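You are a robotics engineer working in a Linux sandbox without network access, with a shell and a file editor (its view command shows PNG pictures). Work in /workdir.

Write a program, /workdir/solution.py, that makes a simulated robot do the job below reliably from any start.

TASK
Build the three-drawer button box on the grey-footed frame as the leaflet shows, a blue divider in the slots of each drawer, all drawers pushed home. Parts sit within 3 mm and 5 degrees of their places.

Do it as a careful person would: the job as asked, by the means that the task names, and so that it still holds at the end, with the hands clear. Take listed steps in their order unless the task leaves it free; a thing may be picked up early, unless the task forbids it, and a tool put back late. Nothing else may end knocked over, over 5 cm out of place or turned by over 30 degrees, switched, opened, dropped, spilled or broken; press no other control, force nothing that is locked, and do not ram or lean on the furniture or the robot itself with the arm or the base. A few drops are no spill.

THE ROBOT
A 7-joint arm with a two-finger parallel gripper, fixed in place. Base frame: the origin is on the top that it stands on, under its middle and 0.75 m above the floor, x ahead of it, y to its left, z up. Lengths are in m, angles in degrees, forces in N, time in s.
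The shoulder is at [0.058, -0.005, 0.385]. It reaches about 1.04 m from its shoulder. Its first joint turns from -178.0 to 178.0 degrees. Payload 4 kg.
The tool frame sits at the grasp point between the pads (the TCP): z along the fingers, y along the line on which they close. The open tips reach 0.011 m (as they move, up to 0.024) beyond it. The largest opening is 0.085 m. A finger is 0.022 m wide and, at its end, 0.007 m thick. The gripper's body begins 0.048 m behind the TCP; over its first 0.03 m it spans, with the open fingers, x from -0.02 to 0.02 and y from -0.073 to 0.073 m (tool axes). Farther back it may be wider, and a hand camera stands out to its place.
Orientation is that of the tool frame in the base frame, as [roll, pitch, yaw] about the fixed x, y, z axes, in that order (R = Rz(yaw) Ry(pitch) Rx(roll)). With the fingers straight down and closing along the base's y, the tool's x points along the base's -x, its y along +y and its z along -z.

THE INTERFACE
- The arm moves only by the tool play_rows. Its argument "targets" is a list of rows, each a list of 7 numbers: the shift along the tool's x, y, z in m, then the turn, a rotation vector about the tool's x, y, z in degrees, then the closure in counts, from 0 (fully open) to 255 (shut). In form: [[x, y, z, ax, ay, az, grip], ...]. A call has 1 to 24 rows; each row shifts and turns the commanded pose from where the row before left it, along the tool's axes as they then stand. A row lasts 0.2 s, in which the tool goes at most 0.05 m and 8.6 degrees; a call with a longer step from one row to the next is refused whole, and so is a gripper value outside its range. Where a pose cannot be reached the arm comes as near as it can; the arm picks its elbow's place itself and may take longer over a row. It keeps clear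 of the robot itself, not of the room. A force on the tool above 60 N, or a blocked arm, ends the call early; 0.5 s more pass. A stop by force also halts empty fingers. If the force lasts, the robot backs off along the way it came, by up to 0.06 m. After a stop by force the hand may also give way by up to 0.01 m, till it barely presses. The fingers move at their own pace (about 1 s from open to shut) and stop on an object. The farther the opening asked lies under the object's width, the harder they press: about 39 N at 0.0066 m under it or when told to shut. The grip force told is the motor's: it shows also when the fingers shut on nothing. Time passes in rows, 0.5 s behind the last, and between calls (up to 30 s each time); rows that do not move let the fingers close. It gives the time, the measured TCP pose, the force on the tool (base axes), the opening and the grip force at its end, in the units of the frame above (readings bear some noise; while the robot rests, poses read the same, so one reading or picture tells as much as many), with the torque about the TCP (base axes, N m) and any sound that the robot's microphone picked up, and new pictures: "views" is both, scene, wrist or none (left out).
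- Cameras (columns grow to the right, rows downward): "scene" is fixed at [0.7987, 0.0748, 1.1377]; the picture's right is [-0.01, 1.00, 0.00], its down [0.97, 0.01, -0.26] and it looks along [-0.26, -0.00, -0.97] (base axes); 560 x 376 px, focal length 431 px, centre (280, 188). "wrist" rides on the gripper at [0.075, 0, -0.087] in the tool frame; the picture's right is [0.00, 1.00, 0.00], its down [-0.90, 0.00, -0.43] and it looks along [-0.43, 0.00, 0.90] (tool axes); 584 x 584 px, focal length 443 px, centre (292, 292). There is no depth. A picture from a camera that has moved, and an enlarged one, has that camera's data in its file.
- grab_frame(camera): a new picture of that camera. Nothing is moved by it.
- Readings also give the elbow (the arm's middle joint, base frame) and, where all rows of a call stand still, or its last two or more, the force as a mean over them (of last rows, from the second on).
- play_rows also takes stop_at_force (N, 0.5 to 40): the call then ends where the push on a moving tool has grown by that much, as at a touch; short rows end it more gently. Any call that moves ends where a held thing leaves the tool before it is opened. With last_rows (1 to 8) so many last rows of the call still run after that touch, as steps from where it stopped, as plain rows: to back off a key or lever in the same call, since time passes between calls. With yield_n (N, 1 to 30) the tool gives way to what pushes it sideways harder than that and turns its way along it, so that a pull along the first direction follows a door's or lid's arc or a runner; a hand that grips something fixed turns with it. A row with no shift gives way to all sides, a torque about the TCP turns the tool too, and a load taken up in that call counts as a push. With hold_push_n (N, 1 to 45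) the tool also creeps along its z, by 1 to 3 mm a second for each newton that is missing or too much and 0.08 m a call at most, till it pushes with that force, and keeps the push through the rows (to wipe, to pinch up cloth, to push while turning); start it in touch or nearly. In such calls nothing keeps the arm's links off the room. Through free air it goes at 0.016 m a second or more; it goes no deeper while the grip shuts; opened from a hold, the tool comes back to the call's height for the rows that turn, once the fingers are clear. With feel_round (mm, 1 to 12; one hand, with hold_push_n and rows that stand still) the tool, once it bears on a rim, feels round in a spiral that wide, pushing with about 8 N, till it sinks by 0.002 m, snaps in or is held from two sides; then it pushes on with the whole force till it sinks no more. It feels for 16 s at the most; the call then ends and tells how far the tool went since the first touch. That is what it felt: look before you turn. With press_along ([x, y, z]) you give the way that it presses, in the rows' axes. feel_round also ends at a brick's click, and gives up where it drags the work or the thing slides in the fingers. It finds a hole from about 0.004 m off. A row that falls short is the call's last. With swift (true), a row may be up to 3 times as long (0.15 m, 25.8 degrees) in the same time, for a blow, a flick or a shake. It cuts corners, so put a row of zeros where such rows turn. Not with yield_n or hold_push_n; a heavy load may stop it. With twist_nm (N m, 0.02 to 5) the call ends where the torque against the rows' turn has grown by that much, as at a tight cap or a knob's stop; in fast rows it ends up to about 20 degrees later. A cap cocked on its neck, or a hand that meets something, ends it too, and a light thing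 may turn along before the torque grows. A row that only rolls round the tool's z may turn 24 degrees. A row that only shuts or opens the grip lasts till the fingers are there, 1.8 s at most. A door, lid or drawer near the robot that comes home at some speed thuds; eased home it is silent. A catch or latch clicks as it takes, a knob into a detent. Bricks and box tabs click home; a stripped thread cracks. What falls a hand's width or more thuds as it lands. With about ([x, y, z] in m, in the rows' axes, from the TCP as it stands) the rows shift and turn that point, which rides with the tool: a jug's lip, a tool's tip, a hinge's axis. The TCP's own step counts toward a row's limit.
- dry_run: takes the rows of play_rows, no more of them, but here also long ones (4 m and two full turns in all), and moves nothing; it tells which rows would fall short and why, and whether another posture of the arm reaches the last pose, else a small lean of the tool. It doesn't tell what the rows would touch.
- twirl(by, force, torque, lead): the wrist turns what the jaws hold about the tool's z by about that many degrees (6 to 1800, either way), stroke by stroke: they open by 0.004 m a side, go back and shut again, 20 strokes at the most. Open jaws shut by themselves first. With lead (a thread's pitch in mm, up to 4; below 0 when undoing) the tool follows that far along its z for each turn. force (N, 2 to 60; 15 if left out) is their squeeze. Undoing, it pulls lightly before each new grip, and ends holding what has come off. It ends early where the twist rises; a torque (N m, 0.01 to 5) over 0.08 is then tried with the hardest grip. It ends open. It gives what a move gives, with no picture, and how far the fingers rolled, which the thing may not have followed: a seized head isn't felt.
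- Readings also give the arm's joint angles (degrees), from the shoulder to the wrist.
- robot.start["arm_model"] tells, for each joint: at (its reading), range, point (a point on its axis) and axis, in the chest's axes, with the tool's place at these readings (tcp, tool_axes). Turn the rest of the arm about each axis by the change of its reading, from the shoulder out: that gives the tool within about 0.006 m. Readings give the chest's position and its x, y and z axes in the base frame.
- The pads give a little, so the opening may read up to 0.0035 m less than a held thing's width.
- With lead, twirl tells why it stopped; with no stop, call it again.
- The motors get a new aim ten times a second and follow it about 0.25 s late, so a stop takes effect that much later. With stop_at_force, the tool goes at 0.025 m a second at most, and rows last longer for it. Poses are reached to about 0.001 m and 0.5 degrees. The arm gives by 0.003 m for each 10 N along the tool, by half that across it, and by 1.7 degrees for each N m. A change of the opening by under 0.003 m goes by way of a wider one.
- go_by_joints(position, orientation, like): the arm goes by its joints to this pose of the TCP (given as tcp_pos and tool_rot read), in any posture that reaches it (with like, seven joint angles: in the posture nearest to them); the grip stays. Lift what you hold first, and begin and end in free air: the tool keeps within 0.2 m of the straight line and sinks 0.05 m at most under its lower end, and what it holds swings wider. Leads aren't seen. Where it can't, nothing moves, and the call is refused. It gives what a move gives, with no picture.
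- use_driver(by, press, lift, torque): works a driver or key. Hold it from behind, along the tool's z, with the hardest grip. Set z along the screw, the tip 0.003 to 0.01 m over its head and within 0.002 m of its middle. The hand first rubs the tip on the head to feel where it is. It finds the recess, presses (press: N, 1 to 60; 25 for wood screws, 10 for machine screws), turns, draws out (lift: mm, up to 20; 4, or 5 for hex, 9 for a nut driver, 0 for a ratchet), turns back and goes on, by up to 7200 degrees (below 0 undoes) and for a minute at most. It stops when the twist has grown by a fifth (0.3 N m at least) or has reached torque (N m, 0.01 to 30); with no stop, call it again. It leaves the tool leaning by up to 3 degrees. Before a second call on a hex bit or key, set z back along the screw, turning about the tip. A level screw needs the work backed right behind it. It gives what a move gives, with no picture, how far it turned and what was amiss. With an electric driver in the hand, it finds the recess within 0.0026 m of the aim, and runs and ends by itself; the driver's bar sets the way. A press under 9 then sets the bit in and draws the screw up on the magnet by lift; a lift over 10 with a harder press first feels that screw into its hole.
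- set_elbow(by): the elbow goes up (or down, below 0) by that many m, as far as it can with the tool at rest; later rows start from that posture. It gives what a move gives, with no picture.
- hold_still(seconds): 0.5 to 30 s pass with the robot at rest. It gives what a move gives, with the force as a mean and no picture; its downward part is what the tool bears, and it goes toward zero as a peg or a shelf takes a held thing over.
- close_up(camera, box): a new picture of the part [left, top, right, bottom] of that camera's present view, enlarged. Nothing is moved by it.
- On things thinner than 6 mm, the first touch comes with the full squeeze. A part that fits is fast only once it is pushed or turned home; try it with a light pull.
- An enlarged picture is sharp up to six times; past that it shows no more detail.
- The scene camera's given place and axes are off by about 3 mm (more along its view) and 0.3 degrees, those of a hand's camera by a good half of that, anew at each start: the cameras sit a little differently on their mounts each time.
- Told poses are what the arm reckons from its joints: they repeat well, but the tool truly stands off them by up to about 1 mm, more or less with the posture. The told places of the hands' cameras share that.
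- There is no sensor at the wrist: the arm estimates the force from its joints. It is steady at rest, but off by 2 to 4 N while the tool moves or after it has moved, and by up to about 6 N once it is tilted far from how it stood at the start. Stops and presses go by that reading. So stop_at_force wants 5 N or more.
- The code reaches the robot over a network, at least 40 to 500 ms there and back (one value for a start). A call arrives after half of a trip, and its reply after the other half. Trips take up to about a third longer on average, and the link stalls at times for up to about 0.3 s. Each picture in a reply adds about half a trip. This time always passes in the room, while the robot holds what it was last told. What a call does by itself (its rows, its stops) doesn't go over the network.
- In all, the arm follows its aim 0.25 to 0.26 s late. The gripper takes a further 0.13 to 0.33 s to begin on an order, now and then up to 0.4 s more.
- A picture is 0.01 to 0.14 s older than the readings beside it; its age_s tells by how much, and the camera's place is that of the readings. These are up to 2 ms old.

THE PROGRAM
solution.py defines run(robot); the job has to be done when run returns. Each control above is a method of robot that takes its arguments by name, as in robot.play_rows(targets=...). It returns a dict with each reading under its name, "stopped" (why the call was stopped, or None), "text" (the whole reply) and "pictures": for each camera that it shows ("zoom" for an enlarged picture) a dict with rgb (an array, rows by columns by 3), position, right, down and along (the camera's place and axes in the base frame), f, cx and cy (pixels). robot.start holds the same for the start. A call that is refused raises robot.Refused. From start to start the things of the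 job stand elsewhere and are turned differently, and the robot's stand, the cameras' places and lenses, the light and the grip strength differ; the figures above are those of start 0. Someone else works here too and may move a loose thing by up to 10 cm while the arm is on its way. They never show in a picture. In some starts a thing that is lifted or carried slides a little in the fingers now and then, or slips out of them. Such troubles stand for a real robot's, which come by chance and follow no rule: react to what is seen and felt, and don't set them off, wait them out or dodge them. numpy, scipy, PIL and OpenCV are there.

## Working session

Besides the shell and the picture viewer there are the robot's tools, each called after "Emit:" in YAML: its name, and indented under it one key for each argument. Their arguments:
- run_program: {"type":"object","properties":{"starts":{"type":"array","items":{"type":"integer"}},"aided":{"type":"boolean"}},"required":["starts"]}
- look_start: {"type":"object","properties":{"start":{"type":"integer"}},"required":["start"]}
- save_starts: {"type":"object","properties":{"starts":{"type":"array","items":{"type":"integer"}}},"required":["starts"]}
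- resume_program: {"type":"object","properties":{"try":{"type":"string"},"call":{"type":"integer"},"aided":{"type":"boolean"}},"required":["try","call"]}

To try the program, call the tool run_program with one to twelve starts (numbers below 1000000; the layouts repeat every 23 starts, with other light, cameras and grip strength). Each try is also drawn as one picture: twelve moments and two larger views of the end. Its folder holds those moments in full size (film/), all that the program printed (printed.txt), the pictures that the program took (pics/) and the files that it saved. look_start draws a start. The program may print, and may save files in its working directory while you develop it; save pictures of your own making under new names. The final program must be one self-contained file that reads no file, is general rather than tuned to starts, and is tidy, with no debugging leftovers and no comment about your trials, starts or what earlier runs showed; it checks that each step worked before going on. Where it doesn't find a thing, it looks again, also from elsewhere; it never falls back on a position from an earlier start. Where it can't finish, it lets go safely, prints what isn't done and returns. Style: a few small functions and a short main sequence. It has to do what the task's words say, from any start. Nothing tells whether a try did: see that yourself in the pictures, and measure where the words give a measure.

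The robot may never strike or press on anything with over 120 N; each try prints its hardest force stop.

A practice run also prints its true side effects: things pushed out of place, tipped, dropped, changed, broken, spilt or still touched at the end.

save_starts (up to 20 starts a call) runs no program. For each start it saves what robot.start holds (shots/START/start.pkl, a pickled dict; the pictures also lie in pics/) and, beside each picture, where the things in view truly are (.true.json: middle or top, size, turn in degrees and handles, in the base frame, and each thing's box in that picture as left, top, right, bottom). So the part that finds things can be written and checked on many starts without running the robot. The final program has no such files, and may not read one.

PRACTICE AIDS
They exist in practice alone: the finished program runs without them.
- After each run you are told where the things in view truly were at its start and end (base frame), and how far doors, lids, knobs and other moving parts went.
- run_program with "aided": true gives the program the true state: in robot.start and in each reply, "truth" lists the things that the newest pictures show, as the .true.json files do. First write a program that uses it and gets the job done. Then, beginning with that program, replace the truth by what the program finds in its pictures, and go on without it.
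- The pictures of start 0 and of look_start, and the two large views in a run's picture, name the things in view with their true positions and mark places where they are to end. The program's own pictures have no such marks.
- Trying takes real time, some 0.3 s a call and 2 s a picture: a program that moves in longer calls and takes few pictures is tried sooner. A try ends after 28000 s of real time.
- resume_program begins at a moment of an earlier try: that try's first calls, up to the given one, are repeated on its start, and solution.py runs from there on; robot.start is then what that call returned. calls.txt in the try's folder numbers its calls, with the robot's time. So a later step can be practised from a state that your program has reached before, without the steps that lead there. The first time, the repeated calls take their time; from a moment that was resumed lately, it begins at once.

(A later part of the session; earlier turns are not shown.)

```bash
cd /workdir && cat src/f_job.py
```

```text
# ---------------------------------------------------------------- looking

class Job:
    """What is known of the table: fixed things, loose parts, the box so far, and the part in the hand."""

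    def __init__(self, robot):
        self.arm, self.loose, self.stack = Arm(robot), [], []
        self.fixed = {kind: Thing(kind, pose()) for kind in ('stand', 'table')}
        self.held = self.grip = self.plan = self.dropped = self.wood = None
        self.rests = []         # where the held part is set down if it doesn't go onto the box
        self.box_seen = False
        self.misses = 0         # how often the present step's part has been tried in its seat

    @property
    def done(self):
        return max(0, len(self.stack) - 1)

    @property
    def top_frame(self):
        return [t for t in self.stack if t.kind in ('base', 'frame')][-1]

    @property
    def known(self):
        return self.loose + self.stack * self.box_seen

    def things(self, *without):
        return [t for t in [*self.fixed.values(), *self.loose, *self.stack] if t not in without]

    def carried_at(self, tool):
        return [hand(tool, max(18, self.arm.width))] + ([] if self.held is None else [self.held.at(tool @ self.grip)])

    def gap_at(self, tool, things):
        return min(carried.gap(things) for carried in self.carried_at(tool))

    def missing(self):
        needed = collections.Counter(STEPS[self.done:] + [self.done] * (not self.box_seen))
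        return needed - collections.Counter(t.kind for t in [*self.loose, self.held] if t)

    def move(self, thing, where):
        """Takes a thing's new pose; a frame of the box takes the whole box along."""
        thing.pose = where
        if thing in self.stack:
            for part, place in zip(self.stack, PLACES):
                part.pose = where @ pose(place - PLACES[self.stack.index(thing)])

    def add(self, thing):
        if thing.kind == self.done:
            self.stack, self.box_seen = self.stack or [Thing('base', thing.pose)], True
            self.move(self.stack[0], thing.pose)
        else:
            self.loose.append(thing)

    def forget(self, thing):
        if thing in self.stack:
            self.box_seen = False
        self.loose = [t for t in self.loose if t is not thing]


def close_up(job, camera, view, spot):
    half = int(min(125 * view.scale(spot), view.size.min() / 2 - 1))
    u, v = np.clip(view.project(spot), half, view.size - half - 1).astype(int).tolist()
    close = job.arm.view(camera, [u - half, v - half, u + half, v + half])
    close.blockers = view.blockers
    return close


def levelled(thing, height):
    return thing.at(pose((*thing.pose[:2, 3], height), (0, 0, heading(thing.pose[:3, 0]))))


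def search_boxes(job, camera, view):
    """Identifies what stands at each likely spot, until no box part is missing."""
    frame, tray, drawer = (Thing(kind, pose()) for kind in ('frame', 'tray', 'drawer'))
    box = Thing(job.done, pose((0, 0, 8)))
    spots = box_spots(view)
    if job.done and not job.box_seen:
        spots = [job.stack[0].middle] + box_spots(view, job.stack[-1].middle[2] * 0.7) + spots
    for spot in spots:
        if set(job.missing()) - {'divider'} and all(norm((t.middle - spot)[:2]) > 60 for t in job.known):
            close = close_up(job, camera, view, spot + (0, 0, 25))
            found = identify(close, spot, [frame, tray, drawer, box], job.known, reach=36)
            if found.kind in ('frame', 0):
                found = identify(close, found.middle, [box if has_foot(close, found) else frame], job.known, reach=12)
            if found.share > GOOD and found.kind in job.missing():
                job.add(levelled(found, 8 * (found.kind == job.done)))


def search_dividers(job, camera, view):
    """Picks the dividers out of each blue spot; the three standing ones tell where their rack is."""
    for spot in divider_spots(view):
        if 'divider' not in job.missing():
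            return
        close = close_up(job, camera, view, spot + (0, 0, 25))
        while 'divider' in job.missing():
            dividers = [t for t in job.known if t.kind == 'divider']
            blue = blue_only(close, dividers)
            found = identify(blue, spot, [Thing('divider', pose((0, 0, 6)))], job.known, reach=66)
            rest = levelled(found, 6)
            if 'rack' in job.fixed:
                fallen = identify_fallen(blue, spot, 'divider', job.known, reach=66)
                if fallen.surplus > found.surplus + 10:
                    found = rest = fallen
            if found.share < 0.5 or found.surplus < 10:
                break
            job.add(rest)
            if len(dividers) == 2 and 'rack' not in job.fixed and not job.done:
                middle = np.mean([t.middle for t in dividers + [rest]], 0) * (1, 1, 0)
                job.fixed['rack'] = Thing('rack', pose(middle, (0, 0, heading(rest.pose[:3, 0]))))


def search_dropped(job, camera, view):
    """Looks for a box part at a slant, below where it left the hand."""
    if job.dropped is not None and job.dropped.kind in set(job.missing()) - {'divider'}:
        spot = job.dropped.middle * (1, 1, 0)
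        found = identify_fallen(close_up(job, camera, view, spot + (0, 0, 25)), spot, job.dropped.kind, job.known, 66)
        if found.share > GOOD and found.surplus > 40:
            job.add(found)


def wall_behind(leaflet, rack):
    """The room's wall is just behind the leaflet's prop, and runs along the table as the rack does."""
    yaw = heading(leaflet.pose[:3, 0])
    yaw += wrap(4 * (heading(rack.pose[:3, 0]) - yaw)) / 4
    return Thing('wall', pose(leaflet.middle * (1, 1, 0), (0, 0, yaw)))


def park(job, turn, lean):
    """Draws the arm in toward its stand, clear of the scene camera's view, with the wrist camera looking out."""
    arm = job.arm
    bearing = np.clip(heading(1000 * np.array(arm.robot.start['pictures']['scene']['position']) - SHOULDER) + turn, -100, 70)
    goal = pointing(apply(spin(bearing), (360, 0, 450)) + SHOULDER * (1, 1, 0), bearing, lean)
    if arm.tool[2, 3] < 360:
        arm.follow(within_reach(raised(arm.tool, 360 - arm.tool[2, 3])))
    if hand(goal, arm.width).gap(job.fixed.values()) > 30:
        arm.swing(goal)


def survey(job):
    """Looks for everything that is missing, with both cameras and from one place after another."""
    for place in [None] * bool(job.stack) + [(0, 25), (-50, 35), (50, 35), (0, 55), (0, 0)]:
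        if place:
            park(job, *place)
        else:
            travel(job, within_reach(raised(job.arm.tool, 140)))
        for camera in ('scene', 'wrist') if place else ('wrist', 'scene'):
            view = job.arm.view(camera)
            view.blockers = job.carried_at(job.arm.tool)
            if camera == 'scene' and place:
                job.wood = table_maps(view, 0)[0]
                leaflet = find_leaflet(view)
                if leaflet.share > GOOD:
                    job.fixed['leaflet'] = leaflet.grown(8)
            for search in (search_boxes, search_dropped, search_dividers):
                search(job, camera, view)
            if 'leaflet' in job.fixed and 'rack' in job.fixed:
                job.fixed['wall'] = wall_behind(job.fixed['leaflet'], job.fixed['rack'])
            if not job.missing() and 'leaflet' in job.fixed:
                return


def look(job):
    """A wrist view, with the held part measured anew in it, since it may slide in the fingers."""
    view, tool, part = job.arm.view('wrist'), job.arm.tool, job.held
    if part is not None:
        if job.arm.width < 1:
            raise Trouble('the hand is empty')
        fit = in_hand(view, part.at(tool @ job.grip), tool, job.things())
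        if fit.count and fit.share < 0.4:
            raise Slid(f'the {part.kind} cannot be made out in the fingers')
        part.pose, job.grip = fit.pose, inv(tool) @ fit.pose
        view.blockers.append(fit.grown(1))
    return view


def refresh(job, view, things, reach, slack=RESTING):
    """Measures anew those of the things that the view shows well."""
    for thing in things:
        fit = locate(view, thing, (reach, reach, 0, 0, 0, 2), job.things(thing), slack)
        if fit.share > GOOD and fit.surplus > 25:
            thing.pose = fit.pose


def sight(job, thing, tool, doubt=(100, 100, 0)):
    """Goes to look at a thing with the hand turned as at that tool pose, and measures it.
    A drawer of the box is found by way of its frame."""
    travel(job, viewpoint(job, thing, tool), doubt)
    view, outer = look(job), job.top_frame if thing in job.stack else thing
    perched = thing.kind == 'divider' and thing.gap(job.stack) > 5      # it may stand on the rack, or on the table
    fit = locate(view, outer, (16, 16, 12 * perched, 0, 0, 7), job.things(outer))
    if thing in job.loose and (fit.share < 0.85 or not thing.upright):
        fallen = settled(view, locate_fallen(view, fit, job.things(thing)))
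        fit = fallen if fallen.share > fit.share + 0.1 or not thing.upright else fit
    if fit.share < GOOD:
        job.forget(thing)
        raise Trouble(f'the {thing.kind} is not where it was')
    job.move(outer, fit.pose)
    refresh(job, view, [thing] * (thing is not outer), 1.5, KNOWN)
    refresh(job, view, [t for t in job.loose if t is not thing and t.kind != 'divider'], 10)
    return view


# ---------------------------------------------------------------- handling

DITHERS = [(0, 0, 0), (0, 0, 0), (0.8, 0, 0), (-0.8, 0, 0), (0, -0.8, 0)]     # added to the aim, try by try


def travel(job, goal, doubt=0, down=True):
    """Goes up, across just clear of everything, and down to the goal, or else stays above it."""
    job.arm.glide(clear_height(job, route(job.arm.tool, goal), doubt))
    if down:
        job.arm.follow(goal, goal)


def pinch(job, part, grasp):
    """Closes the fingers on a part; gives the part as it should then be."""
    arm, tool = job.arm, part.pose @ grasp.opened
    travel(job, tool, down=False)
    arm.grip(grasp.width + PLAY)
    feel = 4 * (grasp.width > 3)        # beside a flat divider, the fingertips feel for what it lies on
    if arm.ease(raised(tool, -feel), step=5) > 3 + 1.5 * feel:
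        raise Trouble(f'the fingers met something on the way to the {part.kind}')
    if feel:
        arm.follow(raised(arm.tool, 1.2))
    miss = offset(tool, arm.tool) * (1, 0, 1, 0, 1, 0)
    arm.grip(0)
    job.forget(part)
    if not 0.9 * grasp.width - 1.2 < arm.width < grasp.width + 2.5 + grasp.roll / 3:
        raise Trouble(f'the fingers did not close on the {part.kind} as they should')
    return part.at(arm.tool @ inv(grasp.closed @ pose(miss[:3], miss[3:])))


def unwind(job, tool):
    """Takes the twist out of the arm, if it has grown, on the way to high above a tool pose."""
    arm = job.arm
    if abs(arm.joints[2]) > 50 or abs(arm.joints[4]) > 90:
        arm.follow(within_reach(raised(arm.tool, 360 - arm.tool[2, 3])))
        arm.swing(within_reach(raised(tool, 360 - tool[2, 3])))


def fetch(job, plan):
    """Pinches the plan's part, notes how it shows in the fingers, and lifts it off."""
    arm, part, grasp, believed = job.arm, plan.part, plan.grasp, plan.part.pose
    unwind(job, part.pose @ grasp.opened)
    sight(job, part, raised(part.pose @ grasp.opened, 20))
    if part.error(believed) > 35 or effort(part.pose @ grasp.opened, grasp.width, job.things(part)) == np.inf:
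        raise Trouble(f'the {part.kind} lies otherwise than it seemed')
    fit = pinch(job, part, grasp)
    if part.kind != 'divider':
        view, slack = arm.view('wrist'), FIRM + SLIDING * (0.5 + grasp.roll / 8)
        fit = locate(view, fit, (0, 2, 0, 0, 0, 0), job.things(part), FIRM, arm.tool)
        fit = traced(view, locate(view, fit, (1.5, 0, grasp.roll / 8, 0, 0, 0), (), slack, arm.tool))
    job.held, job.plan, job.grip, part.edges = part, plan, inv(arm.tool) @ fit.pose, fit.edges
    job.rests = [plan.target] * (plan.target.host is None)
    if part.kind != 'divider' and part.upright and part.corners[:, 2].min() < 5:
        job.rests.append(Target(None, part.pose))
        job.wood[norm((GRID - part.middle)[..., :2], axis=2) < 90] = 1
    arm.follow(raised(arm.tool, 20), step=8)


def let_go(job, where):
    part, job.held = job.held, None
    part.pose, part.edges = where, None
    job.arm.release()
    if part in job.stack:
        job.box_seen = True
    else:
        job.loose.append(part)


def resting_place(job):
    """Where the held part can be set down: as planned, where it came from, on a bare spot, or straight below."""
    part, below = job.held, job.held.at(job.arm.tool @ job.grip)
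    start = [Plan(0, part, job.plan.grasp._replace(closed=inv(job.grip)))]
    for targets in [[rest] for rest in job.rests] + rests_at(part, free_spots(job, part)):
        plan = best_transfer(job, start, targets)
        if plan.part is not None:
            return plan.target.seat
    return below.resting(below.middle * (1, 1, 0)).pose


def set_down(job):
    """Lowers the held part until it bears, allowing that it may hang low in the fingers, and lets go."""
    place = resting_place(job)
    travel(job, raised(place, 45) @ inv(job.grip), (0, 0, 45), down=False)
    job.arm.ease(raised(place, -1) @ inv(job.grip), step=4, force=10)
    let_go(job, place)


def way_in(kind, target):
    """Offsets from the seat, in the axes of the host, through which a part goes home.
    A close-fitting part goes in tilted, its low end first and then against its wall, which makes room for the other."""
    out = -target.pull
    if kind == 'drawer':
        return [pose((-2.3, out, 54), (0, 4, 0)), *2 * [pose((-2.3, out, 45.5), (0, 4, 0))],
                *2 * [pose((0.9, out, 45.5), (0, 4, 0))], pose((1.2, out, 39)), pose((0, out, 30)), pose((0, out, 2)),
                *3 * [pose((0, 0.8, 2))], pose((0, 0.8, -1))]
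    if kind == 'divider':
        return [pose((0, -3, 46), (-5, 0, 0)), *2 * [pose((0, -3, 37), (-5, 0, 0))],
                *2 * [pose((0, 0.7, 37), (-5, 0, 0))], pose((0, 1, 32)), pose((0, 0.7, -1))]
    return [pose((0, 0, 13)), pose((0, 0, -1))]


def insert(job, target):
    """Lowers the held part into its seat, sliding a drawer home, and checks that it sits there."""
    arm, part, way = job.arm, job.held, way_in(job.held.kind, target)

    def tool_at(step):
        return target.host.pose @ pose(DITHERS[job.misses % len(DITHERS)]) @ step @ target.seat @ inv(job.grip)

    sight(job, target.host, raised(tool_at(way[0]), -10))
    travel(job, raised(tool_at(way[0]), 4))
    refresh(job, look(job), [target.host], 3, KNOWN)
    arm.settle(tool_at(way[0]))
    arm.ease(*map(tool_at, way[1:]))
    job.misses += 1
    look(job)
    if part.error(goal_of(target)) > 3.5:
        raise Trouble(f'the {part.kind} did not go home')


def check(job, part, target):
    """Looks at the part that was let go, and counts it to the box if it sits in its place."""
    view = sight(job, part, job.arm.tool, 0)
    if part.kind in ('drawer', 'divider'):
        refresh(job, view, [target.host], 3, KNOWN)
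    free, seated = (polish(view, part.at(p), p, KNOWN, job.things(part)) for p in (part.pose, goal_of(target)))
    if seated.share > free.share - 0.05:    # seen nearly edge-on, a part fits several poses alike
        part.pose = seated.pose
    if part.error(goal_of(target)) > 2.5:
        raise Trouble(f'the {part.kind} is not in its place')
    job.forget(part)
    job.stack.append(part)
    job.misses = 0


def install(job):
    """Puts the held part onto the box, in the handiest way that its grip allows."""
    part, width = job.held, job.plan.grasp.width
    target = min(targets_for(job, part.kind), key=lambda t: placing_effort(job, part, inv(job.grip), width, t))
    insert(job, target)
    let_go(job, part.pose)
    check(job, part, target)


def attempt(job, kind):
    """One go at a step of the leaflet: its part is put in, or something is moved to make that possible."""
    if job.missing():
        survey(job)
    if not job.box_seen:
        raise Trouble('the grey-footed frame is not to be seen')
    if job.held is None:
        plan = direct_plan(job, kind)
        plan = detour_plan(job, kind) if plan.part is None else plan
        if plan.part is None:
            raise Trouble(f'no way to take a {kind} to the box')
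        fetch(job, plan)
    if job.plan.target.host is None:
        set_down(job)
    else:
        install(job)


def recover(job, put_back):
    """Gets the hand clear, and sets a held part down if asked to."""
    arm = job.arm
    if job.held is not None and arm.width < 1:
        job.dropped, job.held = job.held.at(arm.tool @ job.grip), None
    if job.held is None:
        arm.release()
    arm.follow(clear_height(job, [arm.tool])[0], step=10)
    if put_back and job.held is not None:
        set_down(job)


def do_step(job, kind):
    """Tries until the step is done; a part that has slid, or missed its seat three times, is gripped anew."""
    done, trouble = job.done, None
    for _ in range(14):
        try:
            if trouble:
                recover(job, put_back=isinstance(trouble, Slid) or job.misses % 3 == 0 < job.misses)
            trouble = attempt(job, kind)
        except Trouble as error:
            print(f'Step {done + 1}: {error}')
            trouble = error
        if job.done > done:
            return True
    return False


def run(robot):
    job = Job(robot)
    if not all(do_step(job, kind) for kind in STEPS):
        print('Not done:', ', '.join(STEPS[job.done:]))
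    with contextlib.suppress(Trouble):
        recover(job, put_back=True)
    with contextlib.suppress(Trouble):
        job.arm.follow(within_reach(raised(job.arm.tool, 100)))
```

```bash
cd /workdir && cat dev/build.sh dev/sum.sh dev/debug.py && dev/build.sh && ls runs | tail -20 && du -sh runs && df -h /workdir | tail -1
```

```text
#!/bin/bash
cd /workdir; cat src/*.py > solution.py; [ "$1" = final ] || cat dev/debug.py $1 >> solution.py; python3 -c "import solution" && wc -l solution.py; rm -rf __pycache__
#!/bin/bash
# summary of runs: dev/sum.sh 022
for d in /workdir/runs/$1_*; do echo "== $(basename $d) $(grep END $d/printed.txt | cut -c1-80) elbows $(grep -c '   elbow' $d/printed.txt)"; grep -h "^Step\|^Not done\|DETOUR\|REFUSED\|leant\|out of reach\|Traceback\|Error" $d/printed.txt | sed 's/ joints.*DETOUR/ DETOUR/; s/; the commanded.*//' | cut -c1-230; done


# ================= DEBUG LAYER (development builds only) =================
import pickle as _pk, time as _tm, sys as _sy
np.set_printoptions(suppress=True, precision=1, linewidth=200)
_S = {'n': 0, 'clock': 0, 'calls': 0, 't0': _tm.time(), 'log': [], 'job': None}
def _p(*a): print(f"[{_S['clock']:6.1f} c{_S['calls']}]", *a)
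def _ps(T):
    return f"{T[:3,3]} yaw {heading(T[:3,0]):.2f} tilt {np.degrees(T[2,0]):.2f},{np.degrees(T[2,1]):.2f}"
class _Proxy:
    def __init__(s, r): s._r = r; s.start = r.start; s.Refused = r.Refused
    def __getattr__(s, name):
        f = getattr(s._r, name)
        def g(**kw):
            _S['calls'] += 1
            try: r = f(**kw)
            except s.Refused as e:
                _p('REFUSED', name, str(e)[:200]); _S['log'].append((name, kw, e.args)); raise
            _S['log'].append((name, kw, r)); _S['clock'] = r.get('clock', _S['clock']); _S['last'] = r
            if r.get('stopped'): _p('   STOP', r['stopped'][:60], r.get('force'), r.get('tcp_pos'), r.get('joint angles'))
            extra = [l for l in r['text'].split('\n') if any(w in l.lower() for w in ('sound', 'heard', 'thud', 'click', 'short', 'leant', 'out of reach')) and name != 'set_elbow']
            if name == 'set_elbow': _p('   elbow', r['joint angles'])
            if extra: _p('   TEXT', extra)
            return r
        return g
_view0 = Arm.view
def _view(self, camera, box=None):
    v = _view0(self, camera, box); r = _S['last']['pictures']
    _S['n'] += 1; v.n = _S['n']; v.canvas = cv2.resize((r['zoom'] if box else r[camera])['rgb'][..., ::-1], None, fx=1.5, fy=1.5, interpolation=cv2.INTER_CUBIC)
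    if not _S.get('quiet'): cv2.imwrite(f'v{v.n:03d}.jpg', v.canvas)
    return v
Arm.view = _view
def _draw(view, t, others):
    px, nm, _ = view.sight(t, pose(), others)
    if len(px) and not _S.get('quiet'):
        miss, c = view.nearest_edges(px, nm, 2)
        for p, ok in zip(px, (abs(miss) < 1) & (c > 0.015)):
            cv2.circle(view.canvas, tuple(np.round((p * 1.5 + .25) * 4).astype(int)), 4, (0, 255, 0) if ok else (0, 0, 255), -1, cv2.LINE_AA, 2)
        cv2.imwrite(f'v{view.n:03d}.jpg', view.canvas)
    return len(px)
_locate0, _identify0 = locate, identify
def locate(view, thing, reach, others=(), slack=RESTING, pivot=None):
    t = _locate0(view, thing, reach, others, slack, pivot)
    who = _sy._getframe(1).f_code.co_name
    if who not in ('__init__', 'identify', 'slid_box', 'in_hand', '<listcomp>', '<genexpr>') and (t.share > 0 or who != 'refresh'):
        n = _draw(view, t, others) if who != 'refresh' or t.share > GOOD else t.count
        if who != 'refresh' or n > 60 and (thing in _S['job'].stack or norm(offset(thing.pose, t.pose)[:3]) > 7 and t.share > GOOD):
            d = offset(thing.pose, t.pose) if pivot is None else offset(pivot, t.pose @ inv(thing.pose) @ pivot)
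            _p(f'   v{view.n} {who} {t.kind} share {t.share:.2f} n {n:.0f} d {d[:3]} {np.round(d[3:],2).tolist()}', _ps(t.pose) if who != 'look' else '')
    return t
def identify(view, spot, rests, others=(), reach=30):
    t = _identify0(view, spot, rests, others, reach); n = _draw(view, t, others)
    _p(f'   v{view.n} identify {t.kind} share {t.share:.2f} surplus {t.surplus:.0f} blue {blueness(view, t):.2f} n {n}', _ps(t.pose)); return t
_in_hand0 = in_hand
def in_hand(view, held, tool, others):
    try: t = _in_hand0(view, held, tool, others)
    except Slid:
        _draw(view, held, others); _p(f'   v{view.n} in_hand {held.kind} TOO FAR'); raise
    n = _draw(view, t, others); d = offset(tool, t.pose @ inv(held.pose) @ tool)
    _p(f'   v{view.n} in_hand {t.kind} share {t.share:.2f} n {n} d {d[:3]} {np.round(d[3:],2).tolist()}', 'SLID' if abs(d[[0,2,4]]).max() > .2 else '', strip_marks(view, tool) if t.kind == 'divider' else ''); return t
_ease0 = Arm.ease
def _ease(self, *a, **k):
    goal = a[-1]; d0 = offset(self.tool, goal); r = _ease0(self, *a, **k)
    d = offset(self.tool, goal); _p(f"   ease {norm(d0[:3]):.0f} left {goal[:3,3]-self.tool[:3,3]} {d[3:]} F {_S['last']['force']}"); return r
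Arm.ease = _ease
def _trace(name, show):
    f = globals()[name]
    def g(job, *a, **k):
        _S['job'] = job; _p(name, show(job, *a, **k)); return f(job, *a, **k)
    globals()[name] = g
_trace('fetch', lambda j, p: f"{p.part.kind} {_ps(p.part.pose)} at {p.grasp.closed[:3,3]} down {(p.part.pose @ p.grasp.opened)[:3,2]} roll {p.grasp.roll} w {p.grasp.width} cost {p.cost:.1f} joints {j.arm.joints}" + (f' DETOUR to {_ps(p.target.seat)}' if p.target.host is None else ''))
_trace('insert', lambda j, t: f"{j.held.kind} pull {t.pull} misses {j.misses} w {j.arm.width:.1f} joints {j.arm.joints}")
_trace('let_go', lambda j, w: f"{_ps(w)} joints {j.arm.joints} ideal {posture(j.arm.tool)}")
_trace('survey', lambda j: dict(j.missing()))
_trace('park', lambda j, *a: a)
_trace('set_down', lambda j: f'w {j.arm.width:.1f}')
_trace('recover', lambda j, put_back: f'put_back {put_back} w {j.arm.width:.1f}')
_settled0 = settled
def settled(view, thing):
    t = _settled0(view, thing); n = _draw(view, t, ())
    _p(f'   v{view.n} fallen {t.kind} share {t.share:.2f} surplus {t.surplus:.0f} blue {blueness(view, t):.2f} mid {t.middle} low {t.corners[:,2].min():.1f} up {np.round(t.pose[2,:3],2).tolist()}'); return t
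_err0 = Thing.error
def _err(self, where):
    e = _err0(self, where); d = offset(where, self.pose); who = _sy._getframe(1).f_code.co_name
    if who not in ('<lambda>', 'in_hand', 'look', 'slid_box'): _p(f'   {who} error {self.kind} {e:.1f} {d[:3]} {d[3:]}')
    return e
Thing.error = _err
_attempt0 = attempt
def attempt(job, kind):
    _S['job'] = job
    if job.held is None and job.stack:
        st = {k: v for k, v in vars(job).items() if k not in ('arm', 'plan', 'rests')}
        def raw(t): return (t.kind, t.pose, t.boxes)
        st.update(loose=[raw(t) for t in job.loose], stack=[raw(t) for t in job.stack], fixed={k: raw(t) for k, t in job.fixed.items()}, dropped=job.dropped and raw(job.dropped))
        _pk.dump((st, job.arm.mount, job.arm.closure, job.arm.lens, job.arm.robot.start['pictures']['scene']), open(f"state{_S['calls']}.pkl", 'wb'))
    _p('attempt', job.done, kind)
    return _attempt0(job, kind)
_run0 = run
def run(robot):
    try: _run0(_Proxy(robot))
    finally:
        _p('END real', round(_tm.time() - _S['t0']), 'done', _S['job'].done if _S['job'] else None)
        if not _S.get('quiet'): _pk.dump((robot.start, _S['log']), open('log.pkl', 'wb'))
1404 solution.py
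017_start12
017_start19
017_start2
017_start4
018_start0
018_start1
018_start11
018_start13
018_start3
018_start5
019_start13
019_start3
019_start5
020_start13
020_start5
021_start13
022_start13
022_start3
022_start8
022_start9
4.3G	runs
/dev/vda        252G  6.1G   76G   8% /
```

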